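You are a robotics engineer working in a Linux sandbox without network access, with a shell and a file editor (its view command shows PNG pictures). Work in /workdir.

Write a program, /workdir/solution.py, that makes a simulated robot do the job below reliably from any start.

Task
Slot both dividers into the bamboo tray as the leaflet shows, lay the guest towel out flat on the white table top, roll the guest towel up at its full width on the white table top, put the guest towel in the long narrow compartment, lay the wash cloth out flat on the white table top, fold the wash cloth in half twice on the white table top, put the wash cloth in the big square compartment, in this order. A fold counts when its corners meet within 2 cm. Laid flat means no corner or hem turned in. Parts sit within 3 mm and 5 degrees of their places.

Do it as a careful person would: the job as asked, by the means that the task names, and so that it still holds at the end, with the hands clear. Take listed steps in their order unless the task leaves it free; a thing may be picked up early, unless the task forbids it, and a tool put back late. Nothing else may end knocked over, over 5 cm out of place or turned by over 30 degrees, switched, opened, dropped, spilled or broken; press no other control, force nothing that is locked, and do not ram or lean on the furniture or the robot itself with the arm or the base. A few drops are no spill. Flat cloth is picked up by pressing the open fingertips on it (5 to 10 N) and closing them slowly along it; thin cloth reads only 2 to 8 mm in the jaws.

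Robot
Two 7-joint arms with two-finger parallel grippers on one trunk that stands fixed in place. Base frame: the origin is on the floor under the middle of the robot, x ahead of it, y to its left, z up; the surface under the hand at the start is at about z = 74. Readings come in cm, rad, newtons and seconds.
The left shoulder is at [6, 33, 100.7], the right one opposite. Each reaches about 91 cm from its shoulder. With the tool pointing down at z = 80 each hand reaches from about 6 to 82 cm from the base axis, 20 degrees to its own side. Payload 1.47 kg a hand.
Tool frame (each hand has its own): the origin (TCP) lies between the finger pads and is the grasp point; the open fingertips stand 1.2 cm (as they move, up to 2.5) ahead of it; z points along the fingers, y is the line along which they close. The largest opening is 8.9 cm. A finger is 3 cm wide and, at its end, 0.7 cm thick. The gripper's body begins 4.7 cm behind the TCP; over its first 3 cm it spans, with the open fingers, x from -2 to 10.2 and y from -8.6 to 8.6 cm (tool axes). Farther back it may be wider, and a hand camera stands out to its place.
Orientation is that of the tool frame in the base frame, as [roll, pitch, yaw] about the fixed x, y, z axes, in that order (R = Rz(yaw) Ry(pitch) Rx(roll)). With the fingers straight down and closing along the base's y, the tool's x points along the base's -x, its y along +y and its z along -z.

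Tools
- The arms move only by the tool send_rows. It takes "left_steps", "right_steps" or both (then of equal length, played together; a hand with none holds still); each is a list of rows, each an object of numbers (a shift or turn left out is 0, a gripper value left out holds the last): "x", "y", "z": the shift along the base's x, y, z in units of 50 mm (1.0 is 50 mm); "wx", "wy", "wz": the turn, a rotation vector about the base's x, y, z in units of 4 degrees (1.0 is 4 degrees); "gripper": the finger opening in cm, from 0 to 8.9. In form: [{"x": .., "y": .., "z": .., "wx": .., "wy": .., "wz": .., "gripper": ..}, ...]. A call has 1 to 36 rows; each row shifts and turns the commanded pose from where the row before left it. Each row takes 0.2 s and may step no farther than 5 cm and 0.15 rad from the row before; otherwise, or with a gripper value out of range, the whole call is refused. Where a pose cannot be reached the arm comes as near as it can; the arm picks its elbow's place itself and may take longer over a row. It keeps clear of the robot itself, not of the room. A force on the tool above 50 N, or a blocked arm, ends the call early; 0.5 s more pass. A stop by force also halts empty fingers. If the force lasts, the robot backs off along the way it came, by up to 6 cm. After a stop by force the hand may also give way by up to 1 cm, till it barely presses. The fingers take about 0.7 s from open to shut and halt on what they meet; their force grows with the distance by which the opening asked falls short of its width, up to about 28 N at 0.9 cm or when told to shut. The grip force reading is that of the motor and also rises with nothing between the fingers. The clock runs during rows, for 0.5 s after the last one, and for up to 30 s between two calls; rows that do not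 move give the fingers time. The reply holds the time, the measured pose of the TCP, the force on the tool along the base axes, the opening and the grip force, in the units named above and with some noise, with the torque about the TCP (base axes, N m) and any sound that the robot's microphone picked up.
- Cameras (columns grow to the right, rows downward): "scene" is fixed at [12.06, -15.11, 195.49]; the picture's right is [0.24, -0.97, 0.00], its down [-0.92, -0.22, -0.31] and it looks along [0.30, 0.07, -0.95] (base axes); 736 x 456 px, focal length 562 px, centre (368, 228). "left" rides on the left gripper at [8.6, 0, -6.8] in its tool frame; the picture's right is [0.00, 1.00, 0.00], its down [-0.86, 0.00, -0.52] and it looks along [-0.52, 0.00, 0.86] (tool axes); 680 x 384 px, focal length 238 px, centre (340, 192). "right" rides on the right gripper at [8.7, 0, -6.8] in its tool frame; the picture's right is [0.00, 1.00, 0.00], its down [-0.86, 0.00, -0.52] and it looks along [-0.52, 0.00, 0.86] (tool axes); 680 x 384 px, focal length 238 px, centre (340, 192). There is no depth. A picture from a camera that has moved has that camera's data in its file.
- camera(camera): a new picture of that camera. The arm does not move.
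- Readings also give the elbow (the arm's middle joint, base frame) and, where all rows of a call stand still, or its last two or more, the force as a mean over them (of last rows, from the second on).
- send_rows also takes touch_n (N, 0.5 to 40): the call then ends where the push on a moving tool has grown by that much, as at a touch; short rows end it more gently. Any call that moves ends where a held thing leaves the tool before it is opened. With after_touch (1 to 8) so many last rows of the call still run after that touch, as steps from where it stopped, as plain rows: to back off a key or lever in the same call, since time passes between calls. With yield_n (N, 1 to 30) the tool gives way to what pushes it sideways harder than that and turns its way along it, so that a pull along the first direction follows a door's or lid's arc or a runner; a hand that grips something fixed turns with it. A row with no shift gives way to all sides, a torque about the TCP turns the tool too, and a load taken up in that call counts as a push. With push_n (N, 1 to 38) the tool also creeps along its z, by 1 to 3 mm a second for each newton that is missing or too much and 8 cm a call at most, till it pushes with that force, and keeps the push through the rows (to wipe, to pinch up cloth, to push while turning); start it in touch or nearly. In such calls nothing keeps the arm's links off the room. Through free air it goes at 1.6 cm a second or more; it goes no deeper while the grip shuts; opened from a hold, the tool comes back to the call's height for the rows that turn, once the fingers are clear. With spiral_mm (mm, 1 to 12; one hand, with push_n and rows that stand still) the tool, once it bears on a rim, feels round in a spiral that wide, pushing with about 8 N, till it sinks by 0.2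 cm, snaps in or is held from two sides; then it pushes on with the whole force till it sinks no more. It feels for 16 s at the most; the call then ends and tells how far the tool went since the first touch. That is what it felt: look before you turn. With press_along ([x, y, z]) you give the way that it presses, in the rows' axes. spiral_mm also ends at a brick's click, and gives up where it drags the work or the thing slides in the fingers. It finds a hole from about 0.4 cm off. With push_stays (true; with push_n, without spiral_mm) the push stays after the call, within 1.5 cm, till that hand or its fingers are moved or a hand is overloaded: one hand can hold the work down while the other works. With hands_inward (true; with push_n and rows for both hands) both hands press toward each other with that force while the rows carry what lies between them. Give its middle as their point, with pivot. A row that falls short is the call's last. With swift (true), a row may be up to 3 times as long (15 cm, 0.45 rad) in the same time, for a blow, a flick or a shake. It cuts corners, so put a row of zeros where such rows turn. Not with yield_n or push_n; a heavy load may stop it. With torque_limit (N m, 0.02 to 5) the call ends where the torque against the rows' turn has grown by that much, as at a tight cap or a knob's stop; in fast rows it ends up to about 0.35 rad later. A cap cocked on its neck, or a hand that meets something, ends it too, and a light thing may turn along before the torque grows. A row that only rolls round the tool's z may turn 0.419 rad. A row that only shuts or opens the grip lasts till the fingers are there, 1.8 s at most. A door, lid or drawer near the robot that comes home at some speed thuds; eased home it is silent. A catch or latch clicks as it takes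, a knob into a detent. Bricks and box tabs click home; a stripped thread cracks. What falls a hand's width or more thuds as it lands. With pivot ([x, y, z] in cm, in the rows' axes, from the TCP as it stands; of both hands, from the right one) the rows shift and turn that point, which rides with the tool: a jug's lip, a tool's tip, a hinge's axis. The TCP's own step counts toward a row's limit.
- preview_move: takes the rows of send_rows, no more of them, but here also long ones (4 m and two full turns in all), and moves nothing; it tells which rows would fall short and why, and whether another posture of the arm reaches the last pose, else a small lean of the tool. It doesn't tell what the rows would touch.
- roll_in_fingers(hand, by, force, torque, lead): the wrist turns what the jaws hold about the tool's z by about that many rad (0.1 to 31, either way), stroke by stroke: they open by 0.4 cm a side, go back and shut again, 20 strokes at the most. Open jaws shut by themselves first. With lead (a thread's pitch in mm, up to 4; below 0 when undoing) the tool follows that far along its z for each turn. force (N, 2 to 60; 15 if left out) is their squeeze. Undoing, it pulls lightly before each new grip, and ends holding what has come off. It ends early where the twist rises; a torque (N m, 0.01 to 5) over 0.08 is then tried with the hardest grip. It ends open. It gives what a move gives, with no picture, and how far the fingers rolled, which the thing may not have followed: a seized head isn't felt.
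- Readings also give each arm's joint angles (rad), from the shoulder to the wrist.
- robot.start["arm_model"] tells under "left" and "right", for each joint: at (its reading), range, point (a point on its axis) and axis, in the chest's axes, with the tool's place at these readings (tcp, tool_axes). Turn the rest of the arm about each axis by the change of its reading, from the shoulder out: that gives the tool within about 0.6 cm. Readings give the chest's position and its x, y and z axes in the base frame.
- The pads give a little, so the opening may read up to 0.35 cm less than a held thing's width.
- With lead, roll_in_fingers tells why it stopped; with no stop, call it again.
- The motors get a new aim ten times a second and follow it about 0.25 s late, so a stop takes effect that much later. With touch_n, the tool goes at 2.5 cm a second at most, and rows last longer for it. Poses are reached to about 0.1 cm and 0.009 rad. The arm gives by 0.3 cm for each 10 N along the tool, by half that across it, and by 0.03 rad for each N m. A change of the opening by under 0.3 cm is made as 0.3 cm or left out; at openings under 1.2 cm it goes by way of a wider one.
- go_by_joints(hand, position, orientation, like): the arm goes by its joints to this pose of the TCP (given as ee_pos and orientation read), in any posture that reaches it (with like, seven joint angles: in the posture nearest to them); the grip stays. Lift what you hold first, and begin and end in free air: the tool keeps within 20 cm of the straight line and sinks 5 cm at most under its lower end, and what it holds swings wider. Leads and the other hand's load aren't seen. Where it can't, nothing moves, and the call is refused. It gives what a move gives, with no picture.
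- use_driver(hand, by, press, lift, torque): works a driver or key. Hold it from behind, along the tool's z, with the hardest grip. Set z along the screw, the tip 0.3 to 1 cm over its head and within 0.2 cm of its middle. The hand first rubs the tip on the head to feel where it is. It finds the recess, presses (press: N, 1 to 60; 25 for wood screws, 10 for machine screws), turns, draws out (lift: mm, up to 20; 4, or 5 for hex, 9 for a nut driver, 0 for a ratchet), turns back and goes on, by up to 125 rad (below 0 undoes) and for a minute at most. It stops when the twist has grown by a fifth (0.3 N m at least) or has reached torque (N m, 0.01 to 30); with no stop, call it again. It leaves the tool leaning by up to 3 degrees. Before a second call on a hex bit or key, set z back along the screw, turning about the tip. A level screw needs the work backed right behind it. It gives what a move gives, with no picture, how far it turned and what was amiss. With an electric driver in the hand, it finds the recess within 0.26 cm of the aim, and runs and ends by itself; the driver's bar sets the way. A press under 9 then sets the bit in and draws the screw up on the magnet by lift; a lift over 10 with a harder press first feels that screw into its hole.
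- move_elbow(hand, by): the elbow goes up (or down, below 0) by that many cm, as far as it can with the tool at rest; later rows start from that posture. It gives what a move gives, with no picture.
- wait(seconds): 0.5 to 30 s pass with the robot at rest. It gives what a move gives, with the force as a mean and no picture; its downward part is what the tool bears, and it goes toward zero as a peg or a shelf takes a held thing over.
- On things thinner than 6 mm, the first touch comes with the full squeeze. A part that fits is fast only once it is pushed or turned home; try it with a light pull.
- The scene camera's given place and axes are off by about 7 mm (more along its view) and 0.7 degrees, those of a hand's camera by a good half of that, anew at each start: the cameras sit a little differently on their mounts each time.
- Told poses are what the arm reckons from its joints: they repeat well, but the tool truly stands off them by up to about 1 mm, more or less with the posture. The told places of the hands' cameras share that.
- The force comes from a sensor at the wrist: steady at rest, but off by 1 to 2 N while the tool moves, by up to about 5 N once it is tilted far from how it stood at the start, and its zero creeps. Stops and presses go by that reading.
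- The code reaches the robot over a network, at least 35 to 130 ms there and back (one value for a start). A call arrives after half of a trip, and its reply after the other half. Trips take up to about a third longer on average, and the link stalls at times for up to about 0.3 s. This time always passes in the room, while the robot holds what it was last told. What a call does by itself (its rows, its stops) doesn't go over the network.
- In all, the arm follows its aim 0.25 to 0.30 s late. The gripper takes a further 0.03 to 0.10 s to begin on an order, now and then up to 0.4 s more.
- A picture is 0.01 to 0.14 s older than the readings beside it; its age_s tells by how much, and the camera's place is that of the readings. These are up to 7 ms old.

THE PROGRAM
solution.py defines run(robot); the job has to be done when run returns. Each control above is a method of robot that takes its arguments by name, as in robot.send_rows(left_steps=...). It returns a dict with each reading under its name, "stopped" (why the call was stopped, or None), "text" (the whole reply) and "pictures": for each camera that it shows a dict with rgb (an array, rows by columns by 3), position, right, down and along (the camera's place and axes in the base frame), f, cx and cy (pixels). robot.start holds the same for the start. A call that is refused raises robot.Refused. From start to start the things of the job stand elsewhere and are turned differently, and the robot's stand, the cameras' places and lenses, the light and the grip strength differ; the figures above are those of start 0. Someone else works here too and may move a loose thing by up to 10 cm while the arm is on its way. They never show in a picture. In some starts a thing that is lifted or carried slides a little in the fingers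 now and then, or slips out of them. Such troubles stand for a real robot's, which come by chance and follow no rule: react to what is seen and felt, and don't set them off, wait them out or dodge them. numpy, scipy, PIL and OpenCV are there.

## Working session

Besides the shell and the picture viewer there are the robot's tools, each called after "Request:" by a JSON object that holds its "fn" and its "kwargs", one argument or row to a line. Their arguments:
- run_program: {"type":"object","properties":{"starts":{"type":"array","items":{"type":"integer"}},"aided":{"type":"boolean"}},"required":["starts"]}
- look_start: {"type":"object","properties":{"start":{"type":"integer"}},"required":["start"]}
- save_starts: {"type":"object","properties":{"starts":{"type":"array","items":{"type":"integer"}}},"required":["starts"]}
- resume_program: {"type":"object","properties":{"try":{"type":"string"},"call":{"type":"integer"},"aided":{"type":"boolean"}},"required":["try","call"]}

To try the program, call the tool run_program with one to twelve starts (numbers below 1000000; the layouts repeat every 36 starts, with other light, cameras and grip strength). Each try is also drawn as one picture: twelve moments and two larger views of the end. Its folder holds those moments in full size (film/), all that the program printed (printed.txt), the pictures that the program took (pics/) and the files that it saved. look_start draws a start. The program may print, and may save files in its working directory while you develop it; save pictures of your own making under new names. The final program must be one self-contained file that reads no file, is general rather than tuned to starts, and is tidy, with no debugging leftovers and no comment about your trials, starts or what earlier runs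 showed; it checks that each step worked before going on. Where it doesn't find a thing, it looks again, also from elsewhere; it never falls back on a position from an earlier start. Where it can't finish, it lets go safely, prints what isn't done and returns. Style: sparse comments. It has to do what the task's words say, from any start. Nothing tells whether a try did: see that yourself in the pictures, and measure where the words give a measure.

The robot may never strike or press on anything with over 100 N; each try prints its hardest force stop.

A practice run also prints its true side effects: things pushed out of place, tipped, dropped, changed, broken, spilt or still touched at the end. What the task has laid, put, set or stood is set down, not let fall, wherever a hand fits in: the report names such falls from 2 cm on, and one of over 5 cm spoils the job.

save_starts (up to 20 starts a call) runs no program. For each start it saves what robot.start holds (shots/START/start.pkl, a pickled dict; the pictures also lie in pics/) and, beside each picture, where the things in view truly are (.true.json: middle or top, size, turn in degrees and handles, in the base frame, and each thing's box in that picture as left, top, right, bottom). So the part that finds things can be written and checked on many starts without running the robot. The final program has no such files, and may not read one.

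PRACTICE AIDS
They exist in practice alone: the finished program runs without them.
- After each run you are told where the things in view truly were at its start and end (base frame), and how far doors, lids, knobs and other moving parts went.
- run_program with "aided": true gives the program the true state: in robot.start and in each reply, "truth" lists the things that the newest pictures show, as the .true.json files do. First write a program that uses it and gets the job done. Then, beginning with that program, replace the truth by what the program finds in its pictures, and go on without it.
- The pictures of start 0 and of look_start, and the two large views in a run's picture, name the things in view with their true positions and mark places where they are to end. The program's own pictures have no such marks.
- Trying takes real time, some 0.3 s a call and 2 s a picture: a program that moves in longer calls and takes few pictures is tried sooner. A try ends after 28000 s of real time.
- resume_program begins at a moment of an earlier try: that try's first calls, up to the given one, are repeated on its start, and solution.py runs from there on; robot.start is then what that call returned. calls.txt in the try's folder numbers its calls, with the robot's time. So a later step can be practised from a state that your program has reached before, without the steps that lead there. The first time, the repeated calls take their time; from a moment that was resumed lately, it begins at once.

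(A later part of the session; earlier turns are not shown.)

```bash
cd /workdir; cat src/sight.py src/bench.py
```

```text
from core import *

# ---------------------------------------------------------------- seeing

TABLE = 74.0
TRAY = vec(30.8, 34.2, 4.5)
WALL = 0.6
LONG = vec(32.8, 0.6, 5.0)
SHORT = vec(19.3, 0.6, 5.0)
CROSS = vec(-5.0, 3.8)  # where the dividers meet, in the tray's frame
PLAIN, HIDDEN, BAMBOO, WALNUT, GREEN, YELLOW = range(6)


def remount(pic, mount):
    """The picture's camera, shifted by mount[:3] and turned by mount[3:] in its own axes."""
    axes = np.array([pic["right"], pic["down"], pic["along"]], float).T
    new = axes @ turn(mount[3:])
    return {**pic, "position": np.array(pic["position"]) + axes @ mount[:3],
            "right": new[:, 0], "down": new[:, 1], "along": new[:, 2]}


def sample(image, px, border=0, nearest=False):
    px = np.asarray(px, np.float32)
    flat = px.reshape(-1, 1, 2) if px.ndim != 3 else px
    out = cv2.remap(image, flat[..., 0], flat[..., 1], cv2.INTER_NEAREST if nearest else cv2.INTER_LINEAR,
                    borderMode=cv2.BORDER_CONSTANT, borderValue=border)
    return out.reshape(px.shape[:-1] + image.shape[2:])


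def colours(rgb):
    """Per pixel: log red/green, log green/blue and log brightness."""
    f = np.log(cv2.GaussianBlur(rgb.astype(np.float32), (0, 0), 0.8) + 3)
    return np.stack([f[..., 0] - f[..., 1], f[..., 1] - f[..., 2], f[..., 1]], -1)


class Grid:
    """A patch of the table seen from above: rows along x, columns along y."""

    def __init__(self, low, high, step):
        self.low, self.step = np.asarray(low, float), step
        self.xy = np.stack(np.meshgrid(np.arange(low[0], high[0], step), np.arange(low[1], high[1], step),
                                       indexing="ij"), -1)

    def points(self, z):
        return np.dstack([self.xy, np.full(self.xy.shape[:2], z)])

    @classmethod
    def around(cls, xy, radius, step):
        return cls(xy[:2] - radius, xy[:2] + radius, step)

    def cell(self, xy):
        return ((np.asarray(xy) - self.low) / self.step)[..., ::-1]

    def disc(self, diameter):
        n = int(diameter / self.step) | 1
        return cv2.getStructuringElement(cv2.MORPH_ELLIPSE, (n, n))

    def opened(self, mask, diameter):
        return cv2.morphologyEx(mask.astype(np.uint8), cv2.MORPH_OPEN, self.disc(diameter)) > 0

    def closed(self, mask, diameter):
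        return cv2.morphologyEx(mask.astype(np.uint8), cv2.MORPH_CLOSE, self.disc(diameter)) > 0

    def area(self, mask):
        return float(mask.sum()) * self.step ** 2

    def pieces(self, mask, least):
        labels, count = ndimage.label(mask, np.ones((3, 3)))
        sizes = np.bincount(labels.ravel())[1:] * self.step ** 2
        return [labels == k + 1 for k in np.argsort(-sizes) if sizes[k] >= least]

    def rectangle(self, mask):
        """Middle, length, breadth and heading of the smallest rectangle round the mask."""
        c, (a, b), degrees = cv2.minAreaRect(self.xy[mask].astype(np.float32))
        return vec(*c), max(a, b), min(a, b), math.radians(degrees + (0 if a >= b else 90))


WHOLE = Grid((15, -100), (115, 85), 0.3)


def white_of(pic):
    spots = project(pic, Grid((45, -60), (90, 45), 1.5).points(TABLE))
    seen = sample(colours(pic["rgb"]), spots).reshape(-1, 3)
    return np.median(seen[seen[:, 2] > 4], 0)[:2]


class View:
    """A picture whose pixels are sorted by material."""

    def __init__(self, pic, white, mount):
        self.raw, self.pic = pic, remount(pic, mount)
        c = colours(pic["rgb"])
        a, b, self.light = c[..., 0] - white[0], c[..., 1] - white[1], c[..., 2]
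        self.tint = np.hypot(a, b)
        self.level = np.percentile(self.light[self.tint < 0.1], 80)
        rgb = cv2.GaussianBlur(pic["rgb"].astype(np.float32), (0, 0), 0.6)
        self.warmth = rgb[..., 0] - rgb[..., 2] * np.float32(math.exp(white.sum()))
        self.shade = -rgb[..., 1]
        kind = np.full(a.shape, PLAIN, np.uint8)
        kind[self.light < self.level - 1.0] = HIDDEN
        lit = c[..., 2] + np.maximum(a, 0) > self.level - 1.75
        kind[lit & (self.tint > 0.21) & (a > 0) & (b > 0)] = BAMBOO
        kind[lit & (a > 0.14) & (b > 0.04) & (b < np.maximum(2 * a - 0.19, 1.05 * a))] = WALNUT
        kind[lit & (b > 0.22) & (a < 0.39 * b)] = YELLOW
        kind[lit & (a < -0.1) & (b > -0.02) & (b < -1.5 * a)] = GREEN
        self.kind = kind

    def kinds(self, pts):
        return sample(self.kind, project(self.pic, pts), HIDDEN, nearest=True)

    def hide(self, box, margin):
        self.kind[silhouette(self.pic, box, margin)] = HIDDEN

    def upright(self, grid, kinds, heights):
        """Where these materials fill all these heights, as far as this view can tell."""
        return np.all([np.isin(self.kinds(grid.points(z)), kinds) for z in heights], 0)

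    def ripple(self, middle, along, half=1.1):
        """How much the brightness changes along a short line; None where it is out of sight."""
        line = middle + np.linspace(-half, half, 23)[:, None] * along
        if (self.kinds(line) == HIDDEN).mean() > 0.5:
            return None
        return float(np.abs(np.diff(sample(self.light, project(self.pic, line)))).sum())


class Box:
    SIGNS = np.array([[x, y, z] for x in (-1, 1) for y in (-1, 1) for z in (-1, 1)], float)

    def __init__(self, size, p, R):
        self.size, self.p, self.R = size, np.asarray(p, float), R

    @classmethod
    def standing(cls, size, xy, yaw, foot=TABLE):
        return cls(size, at(xy, foot + size[2] / 2), turn(UP * yaw))

    @property
    def yaw(self):
        return angle(self.R[:, 0])

    def point(self, local):
        return self.p + np.asarray(local, float) @ self.R.T

    def corners(self):
        return self.point(self.SIGNS * self.size / 2)

    def nudged(self, d):
        """Shifted by d[:3] and turned by d[3:] in its own axes."""
        return Box(self.size, self.point(d[:3]), self.R @ turn(d[3:]))

    def reversed(self):
        return self.nudged(vec(0, 0, 0, 0, 0, math.pi))


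def outline(view, box, span, kinds):
    """Points of the box's outline, where the picture has them, their normals, and how many were in sight."""
    local = Box.SIGNS * box.size / 2
    hull = cv2.convexHull(project(view.pic, box.corners()).astype(np.float32), returnPoints=False)[:, 0]
    inner = project(view.pic, box.p)
    points, normals = [], []
    for i, j in zip(hull, np.roll(hull, -1)):
        u, v = project(view.pic, box.point(local[[i, j]]))
        count = int(np.clip(norm(v - u) / 4, 5, 40))
        n = perp(unit(v - u))
        points += [local[i] + (local[j] - local[i]) * t for t in np.linspace(0, 1, count + 4)[2:-2]]
        normals += [n * np.sign(n @ (u - inner))] * count
    points, normals = np.array(points), np.array(normals)
    px = project(view.pic, box.point(points))
    t = np.arange(-span - 3, span + 3.01, 0.5)
    lines = px[:, None] + t[None, :, None] * normals[:, None]
    kind = sample(view.kind, lines, HIDDEN, nearest=True)
    mine, behind = np.isin(kind, kinds), (kind == PLAIN) | (kind == BAMBOO) & (BAMBOO not in kinds)
    on_wood = (kind[:, -6:] == BAMBOO).all(1, keepdims=True) & (BAMBOO not in kinds)
    behind &= (kind == BAMBOO) == on_wood
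    signal = np.where(on_wood, sample(view.shade, lines), sample(view.warmth, lines))
    fall = np.pad(signal[:, :-2] - signal[:, 2:], ((0, 0), (1, 1))).clip(0)
    edge = np.where(mine[:, 2:-10] & behind[:, 11:-1] & behind[:, 12:], fall[:, 6:-6], 0)
    best = (edge * np.exp(-0.5 * (t[6:-6] / span) ** 2)).argmax(1)
    row = np.arange(len(px))
    near = best[:, None] + 6 + np.arange(-4, 5)
    weight = fall[row[:, None], near] ** 2
    offset = (weight * t[near]).sum(1) / np.maximum(weight.sum(1), 1e-6)
    good = edge[row, best] > 3
    in_sight = (kind[:, len(t) // 2 - 2] != HIDDEN).sum()
    return points[good], (px + offset[:, None] * normals)[good], normals[good], in_sight


def fit(box, views, kinds, freedom, spans=(8, 4, 2), mount=None):
    """Fit a box to its outline. `freedom` is how far it may be off in each of its own six axes.

    With `mount`, the camera's mount is fitted too. Returns the box, the share of the outline that agrees
    and the mount."""
    first, freedom = box, np.asarray(freedom, float)
    spread = np.r_[freedom, np.repeat([0.5, 0.008], 3) * (mount is not None)]
    free, state = spread > 0, np.zeros(12)

    def misses(x, found):
        state[free] = x * spread[free]
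        moved_box, out = first.nudged(state[:6]), []
        for view, (points, px, normals, _) in zip(views, found):
            pic = view.pic if mount is None else remount(view.raw, state[6:])
            out.append(((project(pic, moved_box.point(points)) - px) * normals).sum(1))
        return np.concatenate(out)

    if mount is not None:
        state[6:] = mount
    x = state[free] / spread[free]
    for span in spans:
        found = [outline(view, box, span, kinds) for view in views]
        if sum(len(f[0]) for f in found) < 8:
            return box, 0.0, mount
        for _ in range(4):
            error = misses(x, found)
            J = np.stack([misses(x + 1e-3 * e, found) - error for e in np.eye(len(x))], 1) * 1e3
            weight = 1 / (1 + (error / (0.25 * span)) ** 2)
            x = x - np.linalg.solve(J.T * weight @ J + np.eye(len(x)), J.T * weight @ error + x)
        error = misses(x, found)
        box = first.nudged(state[:6])
        if mount is not None:
            for view in views:
                view.pic = remount(view.raw, state[6:])
    return box, (np.abs(error) < 1).sum() / max(sum(f[3] for f in found), 40), state[6:].copy()


WOOD = (BAMBOO, WALNUT)
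SLIDING = vec(3, 3, 0, 0, 0, 0.2)


def table_edges(view):
    """The x of the table's near edge and the y of its left edge."""
    grid = Grid((15, -10), (85, 90), 0.25)
    light = sample(view.light, project(view.pic, grid.points(TABLE)), float(view.level))
    plain = view.kinds(grid.points(TABLE)) == PLAIN
    bright = np.where(plain, light > view.level - 0.33, np.nan)
    x, y = grid.xy[:, 0, 0], grid.xy[0, :, 1]

    def share(patch, axis):
        return np.nansum(patch, axis) / np.maximum(np.isfinite(patch).sum(axis), 1)

    near = x[(share(bright[:, y < 42], 1) < 0.5) & (x < 50)]
    left = y[(share(bright[x > 50], 0) < 0.5) & (y > 35)]
    return (near.max() if len(near) else None), (left.min() if len(left) else None)


def find_tray(view):
    mask = WHOLE.opened(WHOLE.closed(view.upright(WHOLE, WOOD, (TABLE + 0.5, TABLE + 4.3)), 1.5), 9)
    fits = []
    for piece in WHOLE.pieces(mask, 400):
        middle, _, _, yaw = WHOLE.rectangle(piece)
        for a in (yaw, yaw + math.pi / 2):
            fits.append(fit(Box.standing(TRAY, middle, a), [view], WOOD, vec(3, 3, 0.3, 0.01, 0.01, 0.2), (16, 8, 4))[:2])
    box, share = max(fits, key=lambda f: f[1], default=(None, 0))
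    return Box.standing(TRAY, box.p, box.yaw) if share > 0.45 else None


def right_way_tray(tray, views):
    """The tray or the tray turned end for end, whichever has its three slots where they belong."""
    x, y, _ = TRAY / 2 - WALL - 0.45
    slots = [(vec(CROSS[0], y, 2), 0), (vec(CROSS[0], -y, 2), 0), (vec(x, CROSS[1], 2), 1)]
    options = (tray, tray.reversed())
    seen = [[v.ripple(b.point(place), b.R[:, axis]) for b in options] for v in views for place, axis in slots]
    scores = np.mean([pair for pair in seen if None not in pair] or [[0, 0]], 0)
    return options[scores.argmax()] if scores.max() > 2 * scores.min() else None


def silhouette(pic, box, margin=0):
    mask = np.zeros(pic["rgb"].shape[:2], np.uint8)
    corners = Box(box.size + 2 * margin, box.p, box.R).corners()
    hull = cv2.convexHull(np.clip(project(pic, corners) * 8, -3e4, 3e4).astype(np.int32))
    return cv2.fillConvexPoly(mask, hull, 1, shift=3) > 0


def strips(view, length, grid, allowed):
    """Places and headings of dark wooden strips of about this length, the likeliest first."""
    mask = (view.kinds(grid.points(TABLE + 3)) == WALNUT) & allowed(grid.xy)
    field = cv2.dilate(mask.astype(np.float32), np.ones((2, 2)))
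    field += 0.08 * np.minimum(ndimage.distance_transform_edt(mask) * grid.step, 2.5).astype(np.float32)
    t = np.arange(-0.68 * length, 0.68 * length, grid.step)
    weights = np.clip((length / 2 - np.abs(t)) / (0.08 * length), -1, 1)
    half, angles, scores = len(t) // 2 + 1, np.radians(np.arange(0, 180, 2)), []
    for a in angles:
        kernel = np.zeros((2 * half + 1,) * 2, np.float32)
        np.add.at(kernel, tuple(np.round(half + t * heading(a)[:, None] / grid.step).astype(int)), weights)
        scores.append(cv2.filter2D(field, -1, kernel / weights.clip(0).sum(), borderType=cv2.BORDER_CONSTANT))
    best, which, found = np.max(scores, 0), np.argmax(scores, 0), []
    while best.max() > 0.6 and len(found) < 3:
        cell = np.unravel_index(best.argmax(), best.shape)
        found.append((grid.xy[cell], angles[which[cell]]))
        best[np.linalg.norm(grid.xy - grid.xy[cell], axis=-1) < 8] = 0
    return found


def fit_divider(views, size, middle, yaw):
    """A divider in any attitude, from a strip in the first view and its looks in the others."""
    gains = [np.where(v.kind == WALNUT, 1, np.where(v.kind == HIDDEN, 0, -1)).astype(np.int8) for v in views]
    spot = project(views[0].pic, at(middle, TABLE + 3))
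    guesses = []
    for roll in np.radians(np.arange(-75, 91, 15)):
        for pitch in (-0.24, -0.12, 0, 0.12, 0.24):
            R = turn(UP * yaw) @ turn(vec(0, pitch, 0)) @ turn(vec(roll, 0, 0))
            lowest = TABLE + np.abs(R[2]) @ size / 2
            for z in np.arange(lowest, TABLE + 8.5, 0.7):
                box = Box(size, on_plane(views[0].pic, spot, z), R)
                guesses.append((sum(int(g[silhouette(v.pic, box)].sum()) for v, g in zip(views, gains)), box))
    guesses.sort(key=lambda g: -g[0])
    fits = [fit(box, views, (WALNUT,), vec(2, 1, 1, 0.2, 0.1, 0.1), (8, 5, 3, 2))[:2] for _, box in guesses[:6]]
    box, share = max(fits, key=lambda f: f[1])
    if share < 0.35:
        return None
    if box.R[2, 2] > 0.985 and abs(box.R[2, 0]) < 0.035:
        box = Box(size, box.p, turn(UP * box.yaw))
        box = fit(box, views[:1], (WALNUT,), vec(1, 0.3, 0.05, 0, 0, 0.02), (3, 2))[0]
    return box


def right_way_long(box, views, known=None):
    """The long divider with its ribs on its -y face and toward +x. `known` is where +x pointed last."""
    if known is not None and box.R[:, 0] @ known < 0:
        box = box.reversed()
    standing = abs(box.R[2, 2]) > 0.5
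    if standing and known is not None:
        return box
    others = [box.reversed()] if standing else [box.nudged(vec(0, 0, 0, math.pi, 0, 0))]
    if not standing and known is None:
        others += [box.reversed(), others[0].reversed()]
    options = [box] + others
    facing = [max((b.p - v.pic["position"]) @ b.R[:, 1] for v in views) for b in options]
    scores = [np.mean([v.ripple(b.point(vec(CROSS[1], -0.85, 1.2)), b.R[:, 0]) or 0 for v in views])
              * (standing or f > 0) for b, f in zip(options, facing)]
    return options[np.argmax(scores) if max(scores) > 0.6 else np.argmin(facing)]
from sight import *

# ---------------------------------------------------------------- looking and travelling

EYE = vec(8.65, 0, -6.8)
GAZE = 0.54  # the lean at which a hand's camera looks straight down
REST = {"left": vec(28, 60, 106), "right": vec(28, -62, 106)}


def eye_pose(eye, yaw, tilt=0.0, grip=OPEN):
    """The pose that has the camera at `eye`, looking down and `tilt` toward `yaw`."""
    lean = heading(yaw) * (GAZE + tilt)
    return pose(eye - down(yaw, lean) @ EYE, yaw, lean, grip)


def frame(P):
    return P[:3], down(P[3], P[4:6])


class Bench(Rig):
    """The arms with their cameras, and what is known of the table."""

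    def __init__(self, robot):
        super().__init__(robot)
        self.white, self.mount = {}, {h: np.zeros(6) for h in HANDS}
        self.tray = self.near = self.left = self.front = self.lane = None

    def slack(self, hand, P):
        return self.arms[hand].slack(*frame(P))

    def wrist(self, hand, P):
        return P[:3] - frame(P)[1][:, 2] * self.arms[hand].along

    def twist(self, hand, P):
        return abs(P[3] - self.bearing(hand, P))

    def yaw(self, hand, p, a, period=2 * math.pi):
        """The heading `a`, give or take whole periods, that turns the wrist least."""
        middle = self.bearing(hand, p)
        return middle + wrap(a - middle, period)

    def within_reach(self, hand, P, margin=1.5):
        P = P.copy()
        while self.slack(hand, P) < margin:
            P[:2] += unit(self.arms[hand].shoulder[:2] - P[:2]) * 0.5
        while self.wrist(hand, P)[0] < 15 and norm(self.wrist(hand, P) - self.arms[hand].shoulder) < 26:
            P[0] += 0.5
        return P

    def go(self, paths, speed=24):
        """A move through free air."""
        stop = self.move(paths, speed)
        if stop and "out of reach" not in stop:
            raise Failed("a move was stopped: " + stop)

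    def settle(self, paths):
        for _ in range(2):
            if any(norm(self.pose(h)[:3] - P[:3]) + 16 * norm(self.pose(h)[3:6] - P[3:6]) > 0.06
                   for h, P in paths.items()):
                self.go(paths, 8)

    def travel(self, goals, height=90, speed=24):
        """Up to `height` if lower, across, and down to the goals."""
        paths = {}
        for hand, goal in goals.items():
            here = self.pose(hand)
            paths[hand] = [self.within_reach(hand, moved(P, dz=max(height - P[2], 0)), 0.3) for P in (here, goal)] + [goal]
        self.go(paths, speed)

    def unwind(self, hand, P):
        """Go to the high pose P by the joints if the elbow has wandered from above the arm's line."""
        q = self.now[hand + "_joint angles"]
        side = -1 if hand == "left" else 1
        bearing = angle(P[:2] - self.arms[hand].shoulder[:2])
        if abs(q[2]) < 0.8 and abs(q[0] - side * bearing) < 1.1:
            return
        here = self.pose(hand)
        self.go({hand: self.within_reach(hand, moved(here, dz=max(103 - here[2], 0)))})
        try:
            self.take(self.robot.go_by_joints(
                hand=hand, position=P[:3].tolist(), orientation=Rotation.from_matrix(frame(P)[1]).as_euler("xyz").tolist(),
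                like=[side * bearing, 0.0, 0.0, 1.8, 0.0, 1.5, float(side * (bearing - P[3]))]))
        except self.robot.Refused:
            pass

    def rest_pose(self, hand):
        return pose(REST[hand], self.bearing(hand, REST[hand]))

    def rest(self, *hands):
        goals = {h: self.rest_pose(h) for h in hands if norm(self.pose(h)[:3] - REST[h]) > 1}
        if goals:
            self.travel(goals, 96)

    def see(self, hand):
        pic = self.picture(hand)
        if hand not in self.white:
            self.white[hand] = white_of(pic)
        return View(pic, self.white[hand], self.mount[hand])

    def look(self, hand, P, height=92):
        self.travel({hand: self.within_reach(hand, P)}, height)
        self.send({hand: [{}]})
        return self.see(hand)

    def look_down(self, hand, xy, height=34, yaw=None):
        """A view from nearly straight above `xy`, clear of the fingers."""
        yaw = self.bearing(hand, xy) if yaw is None else yaw
        return self.look(hand, eye_pose(at(xy - heading(yaw) * 0.2 * height, TABLE + height), yaw))

    def overviews(self, hand):
        """Wide views of the table, one after another, for as long as they are wanted."""
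        side = 1 if hand == "left" else -1
        for x, y, tilt in ((42, 30, 0.2), (34, 45, 0.2), (55, 10, 0.2), (40, 20, -0.1)):
            P = eye_pose(vec(x, side * y, 125), 0, tilt)
            self.unwind(hand, P)
            yield self.look(hand, P, 104)

    def survey(self):
        self.travel({h: eye_pose(vec(42, y, 125), 0, 0.2) for h, y in zip(HANDS, (30, -30))}, 108)
        for view in self.overviews("left"):
            self.near, self.left = table_edges(view)
            if self.near and self.left:
                break
        else:
            raise Failed("the table's edges were not found")
        self.find_tray()
        self.rest("left")
        self.calibrate()

    def find_tray(self):
        for view in self.overviews("right"):
            self.tray = find_tray(view)
            if self.tray:
                return view
        raise Failed("the tray was not found")

    def calibrate(self):
        """Find how each camera sits on its hand, and the tray's exact place, from views all round the tray."""
        for _ in range(3):
            middle, bearing = self.tray.p[:2], self.bearing("right", self.tray.p)
            views = [self.look("right", pose(at(middle + heading(bearing + a) * 5.5, z), bearing + a))
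                     for a, z in ((-2.1, 106), (-0.3, 93), (2.1, 104))]
            views.append(self.look_down("right", middle, 42))
            tray, share, mount = fit(self.tray, views, WOOD, SLIDING, (16, 8, 4, 2, 2), np.zeros(6))
            tray = right_way_tray(tray, views)
            if tray and share > 0.75:
                self.tray, self.mount["right"] = tray, mount
                return
            self.find_tray()
        raise Failed("the tray could not be measured")

    def track_tray(self, view):
        """Bring the tray's place up to date. False if the view does not show it clearly."""
        tray, share, _ = fit(self.tray, [view], WOOD, SLIDING, (10, 5, 2))
        if share > 0.55:
            self.tray = tray
        return share > 0.55

    def refind_tray(self):
        """Look for the tray afresh, wherever it has been moved to."""
        old = self.tray
        view = self.find_tray()
        self.tray = self.tray if abs(wrap(self.tray.yaw - old.yaw)) < math.pi / 2 else self.tray.reversed()
        self.track_tray(view)

    def find_lane(self):
        """The free strip of the table that both hands reach best: its near end and its right side."""
        self.rest("right")
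        kinds = next(self.overviews("left")).kinds(WHOLE.points(TABLE + 1))
        cloth = ndimage.binary_dilation(WHOLE.opened(kinds >= GREEN, 1.5), WHOLE.disc(4))
        x, y = WHOLE.xy[..., 0], WHOLE.xy[..., 1]
        self.front = max(self.near + 4.5, 31)
        wood = np.isin(kinds, WOOD) & ~cloth & (x > self.near) & (x < self.front + 48) & (y < self.left - 40)
        wood = np.any(WHOLE.pieces(wood, 4) + [wood & False], 0)
        self.lane = np.max((y + np.where(x < self.front + 24, 7.5, 3.5))[wood], initial=-13)
```

```bash
cd /workdir; cat src/cloth.py; cat dev/clothlog.py dev/drv_flat.py dev/hooks.py
```

```text
from wood import *

# ---------------------------------------------------------------- cloth, as seen

LYING = TABLE + 0.35


class Corner:
    def __init__(self, index, xy, sides, runs):
        self.index, self.xy, self.sides, self.runs = index, xy, sides, runs
        self.inward = unit(sides[0] + sides[1])
        self.angle = math.acos(np.clip(sides[0] @ sides[1], -1, 1))
        self.quality = math.exp(-((self.angle - 1.45) / 0.6) ** 2) * (0.4 + 0.06 * sum(min(r, 5) for r in runs))


class Shape:
    """The outline of a cloth on the table."""

    STEP = 0.25

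    def __init__(self, grid, mask):
        self.grid, self.mask = grid, mask
        self.area, self.middle = grid.area(mask), grid.xy[mask].mean(0)
        ring = max(cv2.findContours(mask.astype(np.uint8), cv2.RETR_EXTERNAL, cv2.CHAIN_APPROX_NONE)[0], key=len)[:, 0]
        ring = ndimage.gaussian_filter1d(grid.xy[ring[:, 1], ring[:, 0]], 1.5, axis=0, mode="wrap")
        ring = np.vstack([ring, ring[:1]])
        s = np.r_[0, np.cumsum(np.linalg.norm(np.diff(ring, axis=0), axis=1))]
        t = np.arange(0, s[-1], self.STEP)
        self.ring = np.stack([np.interp(t, s, ring[:, k]) for k in (0, 1)], 1)
        if cv2.contourArea(self.ring.astype(np.float32), True) < 0:
            self.ring = self.ring[::-1]
        self.corners = self.find_corners()

    @classmethod
    def of(cls, views, kind, grid=Grid((18, -60), (108, 85), 0.2)):
        seen = [v.kinds(grid.points(LYING)) for v in views]
        mask = np.any([k == kind for k in seen], 0) & np.all([(k == kind) | (k == HIDDEN) for k in seen], 0)
        pieces = grid.pieces(ndimage.binary_fill_holes(grid.opened(grid.closed(mask, 1.0), 0.6)), 30)
        return cls(grid, pieces[0]) if pieces else None

    def stretch(self, start, count):
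        return self.ring[(start + np.sign(count) * np.arange(abs(count) + 1)) % len(self.ring)]

    def find_corners(self):
        ahead, behind = (np.roll(self.ring, k, 0) - self.ring for k in (-12, 12))
        bend = (np.arctan2(behind[:, 1], behind[:, 0]) - np.arctan2(ahead[:, 1], ahead[:, 0])) % (2 * math.pi)
        corners = []
        for i in np.flatnonzero((bend < 2.3) & (bend == ndimage.minimum_filter1d(bend, 25, mode="wrap"))):
            sides, runs = [], []
            for way in (1, -1):
                line = self.stretch(i, way * 170)
                side = unit(line[14] - line[3])
                bent = [np.abs((line[3:k] - line[3]) @ perp(unit(line[k] - line[3]))).max() > 0.25 + 0.008 * k
                        for k in range(8, 170, 4)]
                sides.append(side)
                runs.append(1.0 + (bent + [True]).index(True))
            corners.append(Corner(i, self.ring[i], sides, runs))
        return corners

    def bulge(self, a, b):
        """How far the outline from corner a on to corner b strays from a straight line."""
        line = self.stretch(a.index, (b.index - a.index) % len(self.ring))
        return float(np.abs((line - a.xy) @ perp(unit(b.xy - a.xy))).max())

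    def core(self):
        depth = ndimage.distance_transform_edt(self.mask)
        return self.grid.xy[np.unravel_index(depth.argmax(), depth.shape)]


# ---------------------------------------------------------------- cloth, as handled

class Pinch:
    """Where the jaws close on a cloth, and the line along which they do."""

    def __init__(self, xy, across, corner=None):
        self.xy, self.across, self.corner = xy, across, corner


class Cloth:
    def __init__(self, bench, kind, size, name):
        self.b, self.kind, self.size, self.name = bench, kind, size, name
        self.place = None
        self.yaws = {}

    # -- looking

    def look(self):
        b = self.b
        b.rest("right")
        for _ in range(3):
            if self.place is None:
                self.place = self.search()
            eye = at(self.place - vec(6, 0), TABLE + 46)
            P = b.within_reach("left", eye_pose(eye, 0, 0.08))
            b.unwind("left", P)
            self.view = b.look("left", P)
            shape = Shape.of([self.view], self.kind)
            if shape and norm(shape.middle - self.place) < 9:
                self.place = shape.middle
                return shape
            self.place = shape.middle if shape else None
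        raise Failed(f"the {self.name} was lost from sight")

    def search(self):
        for hand in HANDS:
            for view in self.b.overviews(hand):
                shape = Shape.of([view], self.kind)
                if shape:
                    return shape.middle
            self.b.rest(hand)
        raise Failed(f"the {self.name} was not found")

    # -- fingertips

    def tip(self, hand):
        p, R = self.b.tool(hand)
        return p + R[:, 2] * tip_reach(self.b.grip[hand])

    def reaching(self, hand, tip, yaw, lean=(0, 0), grip=0, way=None):
        """The pose with the fingertips at `tip`, leaning along `way` as far as the reach demands."""
        b = self.b
        away = unit((tip - b.arms[hand].shoulder)[:2])
        way = away if way is None else way * np.sign(way @ away)
        for extra in np.arange(0, 1.5, 0.03):
            tilt = np.asarray(lean) + way * extra
            P = pose(tip - down(yaw, tilt)[:, 2] * tip_reach(grip), yaw, tilt, grip)
            if b.slack(hand, P) > 1.5:
                break
        return P

    def pinch_pose(self, hand, pinch, yaw, height=0.0, grip=6.0):
        return self.reaching(hand, at(pinch.xy, TABLE + height), yaw, grip=grip, way=perp(pinch.across))

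    def close_on(self, poses):
        """Down till the fingertips touch, and shut them along the cloth."""
        b = self.b
        for hand, P in poses.items():
            b.move({hand: moved(P, dz=-0.5)}, touch_n=3)
        b.send({h: [{"gripper": float(g)} for g in (P[6], *np.linspace(P[6], 0, 7), 0)] for h, P in poses.items()},
               push_n=6)

    def holding(self, *hands):
        return all(self.b.width(h) > 0.12 for h in hands)

    def release(self, hands, opening=5.0):
        b = self.b
        paths = {}
        for hand in hands:
            P = b.pose(hand)
            paths[hand] = [moved(P, grip=g) for g in (opening / 2, opening, opening)] + \
                [b.within_reach(hand, backed(P, 7, opening), 0.3)]
        b.go(paths, 14)

    def slide(self, goal):
        """Draw the heap across the table to `goal` with the left hand."""
        b = self.b
        for _ in range(4):
            shape = self.look()
            if norm(shape.middle - goal) < 5:
                return
            spot = shape.core()
            yaw = b.bearing("left", spot) + 0.2
            pinch = Pinch(spot, perp(heading(yaw)))
            b.travel({"left": self.pinch_pose("left", pinch, yaw, 6)}, 88)
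            self.close_on({"left": self.pinch_pose("left", pinch, yaw)})
            end = spot + goal - shape.middle
            b.go({"left": [self.reaching("left", at(spot + (end - spot) * t, TABLE + 1.5), yaw)
                           for t in np.linspace(0, 1, 5)]}, 14)
            self.release(["left"])
            self.place = goal
            return

    # -- both hands

    def grips(self, shape):
        """Ways to take the cloth by two corners, the most promising first."""
        b, options = self.b, []
        for first in shape.corners:
            for second in shape.corners:
                span = norm(second.xy - first.xy)
                if span < 15:
                    continue
                along = unit(second.xy - first.xy)
                score = first.quality + second.quality + 0.01 * span
                if shape.bulge(first, second) < 1.5 and span > 0.8 * self.size[0]:
                    inward = perp(along)
                    pinches = [Pinch(c.xy + inward * 1.5 + along * s * 2.0, inward, c) for c, s in ((first, 1), (second, -1))]
                    score += 1.5 * (abs(span - self.size[0]) < 3) + 0.7 * (abs(span - self.size[1]) < 3)
                else:
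                    pinches = [Pinch(c.xy + c.inward * 2.0, c.inward, c) for c in (first, second)]
                for order in (pinches, pinches[::-1]):
                    swing = wrap(math.pi / 2 - angle(order[0].xy - order[1].xy))
                    yaws = [self.camera_side(h, p, other, swing) for h, p, other in zip(HANDS, order, order[::-1])]
                    lean = max(norm(self.pinch_pose(h, p, y, 5)[4:6]) for h, p, y in zip(HANDS, order, yaws))
                    if abs(swing) < 1.65:
                        options.append((score - 0.15 * abs(swing) - lean - 2 * (lean > 0.5), lean,
                                        dict(zip(HANDS, order)), dict(zip(HANDS, yaws))))
        return sorted(options, key=lambda o: -o[0])

    def camera_side(self, hand, pinch, other, swing):
        """Of the two yaws that close along the pinch's line, the one that keeps the camera outward."""
        b = self.b

        def cost(yaw):
            twist = max(abs(yaw - b.bearing(hand, pinch.xy)), abs(yaw + swing - b.bearing(hand, vec(50, 15))))
            return heading(yaw) @ unit(other.xy - pinch.xy) + 5 * max(twist - 2.4, 0)

        return min((b.yaw(hand, pinch.xy, angle(pinch.across) + s * math.pi / 2) for s in (1, -1)), key=cost)

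    def take(self, pinches, yaws):
        b = self.b
        b.travel({h: self.pinch_pose(h, pinches[h], yaws[h], 5) for h in HANDS}, 92)
        self.close_on({h: self.pinch_pose(h, pinches[h], yaws[h]) for h in HANDS})
        line = angle(self.tip("left") - self.tip("right"))
        self.line = math.pi / 2 + wrap(line - math.pi / 2)
        self.yaws = {h: yaws[h] - self.line for h in HANDS}
        b.go({h: self.reaching(h, self.tip(h) + UP * 4, yaws[h]) for h in HANDS}, 10)
        return self.holding(*HANDS)

    def span(self):
        return norm((self.tip("left") - self.tip("right"))[:2])

    def carry(self, stations, span=None, line=math.pi / 2, speed=16):
        """Move both held corners so that the point between them passes these (x, y, z, lean along x)."""
        left, right = self.tip("left"), self.tip("right")
        state = vec(*(left + right) / 2, 0, self.span(), self.line)
        paths = {h: [] for h in HANDS}
        for station in stations:
            goal = vec(*station, span or state[4], line)
            count = int(max(norm((goal - state)[:3]) / 6, abs(goal[5] - state[5]) / 0.25)) + 1
            for s in np.linspace(state, goal, count + 1)[1:]:
                for hand, side in zip(HANDS, (0.5, -0.5)):
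                    tip = s[:3] + at(heading(s[5]), 0) * side * s[4]
                    paths[hand].append(self.reaching(hand, tip, self.yaws[hand] + s[5], (s[3], 0)))
            state = goal
        self.line = line
        self.b.go(paths, speed)

    def pull_taut(self):
        b = self.b
        out = at(unit((self.tip("left") - self.tip("right"))[:2]), 0) * (math.hypot(*self.size) + 2 - self.span()) / 2
        b.move({"left": moved(b.pose("left"), *out), "right": moved(b.pose("right"), *-out)}, 5, touch_n=3)
        return self.span() - 0.4

    def hang(self, span):
        """About how far the cloth hangs below the hands."""
        return min(self.size[0] * self.size[1] / (span + 4), self.size[1] + 3) - 2

    def lay(self, span, toward):
        b = self.b
        y, drop = b.lane + max(span + 4, self.size[0]) / 2, self.hang(span)
        high = TABLE + drop + 4
        if toward:
            end = b.front + 1.5
            self.carry([(end + drop + 5, y, high, 0)], span)
            self.carry([(end + 4, y, TABLE + 3, 0), (end, y, TABLE + 0.9, 0)], span, speed=12)
        else:
            start = b.front + 1
            self.carry([(start, y, high, 0)], span)
            self.carry([(start + drop + 3, y, TABLE + 3, 0), (start + drop + 6, y, TABLE + 1.5, 0)], span, speed=12)
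        self.release(HANDS)
        self.place = vec(b.front + drop / 2 + 2, y)

    def is_flat(self, shape):
        middle, length, breadth, yaw = shape.grid.rectangle(shape.mask)
        corners = [middle + heading(yaw) * length * i + perp(heading(yaw)) * breadth * j
                   for i in (-0.5, 0.5) for j in (-0.5, 0.5)]
        gap = max(np.linalg.norm(shape.ring - c, axis=1).min() for c in corners)
        return shape.area > 0.95 * self.size[0] * self.size[1] and gap < 2

    def flatten(self):
        b = self.b
        toward = False
        for _ in range(6):
            shape = self.look()
            if self.is_flat(shape):
                return shape
            options = self.grips(shape)
            if not options or options[0][1] > 0.5:
                self.slide(vec(b.front + 15, b.lane + 15))
                continue
            if not self.take(*options[0][2:]):
                self.release(HANDS)
                continue
            self.carry([(b.front + 14, b.lane + 18, TABLE + self.size[1] - 2, 0)])
            span = self.pull_taut()
            toward = not toward and abs(span - self.size[0] + 4.5) < 3
            self.lay(span, toward)
        raise Failed(f"the {self.name} does not lie flat")
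from hooks import *
from cloth import *
import cloth, os
from PIL import Image
def T(c): return truth().get(c.name)
N=[0]
def label(c,xy):
    t=c.true
    if not t: return '?'
    d=[norm(vec(*k[:2])-xy) for k in t['own_corners']]; i=int(np.argmin(d))
    return f'{i}@{d[i]:.1f}' if d[i]<4 else '-'
def draw(c,shape,extra=None):
    g=Grid((RIG[0].near-4,shape.middle[1]-30),(RIG[0].near+56,shape.middle[1]+30),0.16)
    im=sample(c.view.pic['rgb'],project(c.view.pic,g.points(LYING))); im=np.clip(im*(200/np.percentile(im,85)),0,255).astype(np.uint8)[::-1,::-1].copy()
    def uv(p): q=g.cell(p[:2]); return (int(im.shape[1]-q[0]),int(im.shape[0]-q[1]))
    for k in shape.corners: cv2.circle(im,uv(k.xy),int(2+5*k.quality),(0,0,255),1)
    if c.true:
        for i,k in enumerate(c.true['own_corners']): cv2.putText(im,str(i),uv(vec(*k)),0,.5,(255,0,0),2); cv2.circle(im,uv(vec(*k)),2,(255,0,0),-1)
    for h,p in (extra or {}).items(): cv2.line(im,uv(p.xy-p.across*3),uv(p.xy+p.across*3),(255,0,255) if h=='left' else (0,255,255),2)
    cv2.putText(im,f'{N[0]} c{CALLS[0]} a{shape.area/c.size[0]/c.size[1]:.2f} o{c.true and c.true.get("lies_open")}',(3,14),0,.5,(0,0,0),2)
    Image.fromarray(im).save(f'v{N[0]:02d}.png')
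_look=Cloth.look
def look(c,*a,**k):
    s=_look(c,*a,**k); c.true=T(c); c.shape=s; N[0]+=1; draw(c,s)
    pickle.dump(dict(pic=c.view.pic,true=c.true,white=c.b.white['left'],kind=c.kind,front=c.b.front,lane=c.b.lane),open(f'v{N[0]:02d}.pkl','wb'))
    log('look',N[0],c.name,f'area {s.area:.0f}',c.true and c.true.get('lies_open'),fmt(s.grid.rectangle(s.mask)[1:3])); return s
Cloth.look=look
_take=Cloth.take
def take(c,p,y,*a):
    draw(c,c.shape,p); r=_take(c,p,y,*a); log('take',r,[(label(c,p[h].corner.xy) if p[h].corner else 'hem',c.b.width(h)) for h in p]); return r
Cloth.take=take
W=lambda c,*a:(a,[c.b.width(h) for h in HANDS])
trace(Cloth,'pull_taut',W); trace(Cloth,'lay',W); trace(Bench,'find_lane',lambda b:(b.near,b.left,b.front,b.lane))
def prepared(robot):
    resume(robot); b=Bench(robot); RIG[0]=b
    from dv import truth0
    t=truth0(int(os.getcwd().split('start')[-1])); tb=t['white table top']['top']; b.near,b.left=tb[0]-35.2,tb[1]+70.3
    b.tray=Box.standing(TRAY,t['bamboo tray']['centre'],math.radians(t['bamboo tray']['yaw']))
    for h in HANDS:
        if b.now[h+'_grasp_force']>8: b.grip[h]=0.0
    return b
import sys; sys.path[:0]=['/workdir/dev']
from clothlog import *
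def run(robot):
    b=prepared(robot)
    try:
        b.find_lane()
        towel,wash=Cloth(b,GREEN,vec(27,40),'guest towel'),Cloth(b,YELLOW,vec(26,26),'wash cloth')
        wash.slide(vec(min(b.near+50,84),b.left-15))
        towel.flatten(); print('OK')
    except (Failed,Slipped) as e: print('FAILED',e); log('FAILED',e)
import sys; sys.path[:0]=['/workdir/src','/workdir/dev']
import numpy as np, math, pickle, time, functools, traceback
import core
from core import *
np.set_printoptions(precision=2,suppress=True,linewidth=200)
LOG=open('log.txt','a',buffering=1)
RIG=[None]
def log(*a):
    t=RIG[0].now.get('t',0) if RIG[0] else 0
    print(f'[{CALLS[0]} {t:.0f}s]',*a,file=LOG)
CALLS=[0]
def truth(rig=None): return {t['name']:t for t in (rig or RIG[0]).now.get('truth',[])}
_take=Rig.take
def take(self,r):
    RIG[0]=self; CALLS[0]+=1
    r=_take(self,r)
    for k in r:
        if 'sound' in k or 'heard' in k: log('SOUND',k,r[k])
    return r
Rig.take=take
_send=Rig.send
def send(self,rows,**o):
    try: r=_send(self,rows,**o)
    except Slipped as e: log('SLIPPED',str(e)[:50],*[(self.pose(h)[:3],self.width(h)) for h in rows]); raise
    if r: log('STOP',o,r[:110],*[(self.pose(h)[:3],self.force(h)) for h in rows])
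    return r
Rig.send=send
def fmt(v):
    if hasattr(v,'yaw') and hasattr(v,'size'): return f'Box({v.p},{math.degrees(v.yaw):.1f})'
    if isinstance(v,(float,np.floating)): return f'{v:.2f}'
    if isinstance(v,(tuple,list)): return '('+', '.join(fmt(x) for x in v[:8])+')'
    s=str(v); return type(v).__name__ if ' object at ' in s or len(s)>150 else s
def trace(owner,name,after=None):
    f=getattr(owner,name)
    @functools.wraps(f)
    def g(*a,**k):
        r=f(*a,**k); log(name,'->',fmt(r),after(*a,**k) if after else ''); return r
    setattr(owner,name,g)
def resume(robot):
    if 'arm_model' not in robot.start or 'left_ee_pos' not in robot.start:
        s=robot.wait(seconds=0.5); s['arm_model']=pickle.load(open('/workdir/shots/0/start.pkl','rb'))['arm_model']; robot.start=s
```

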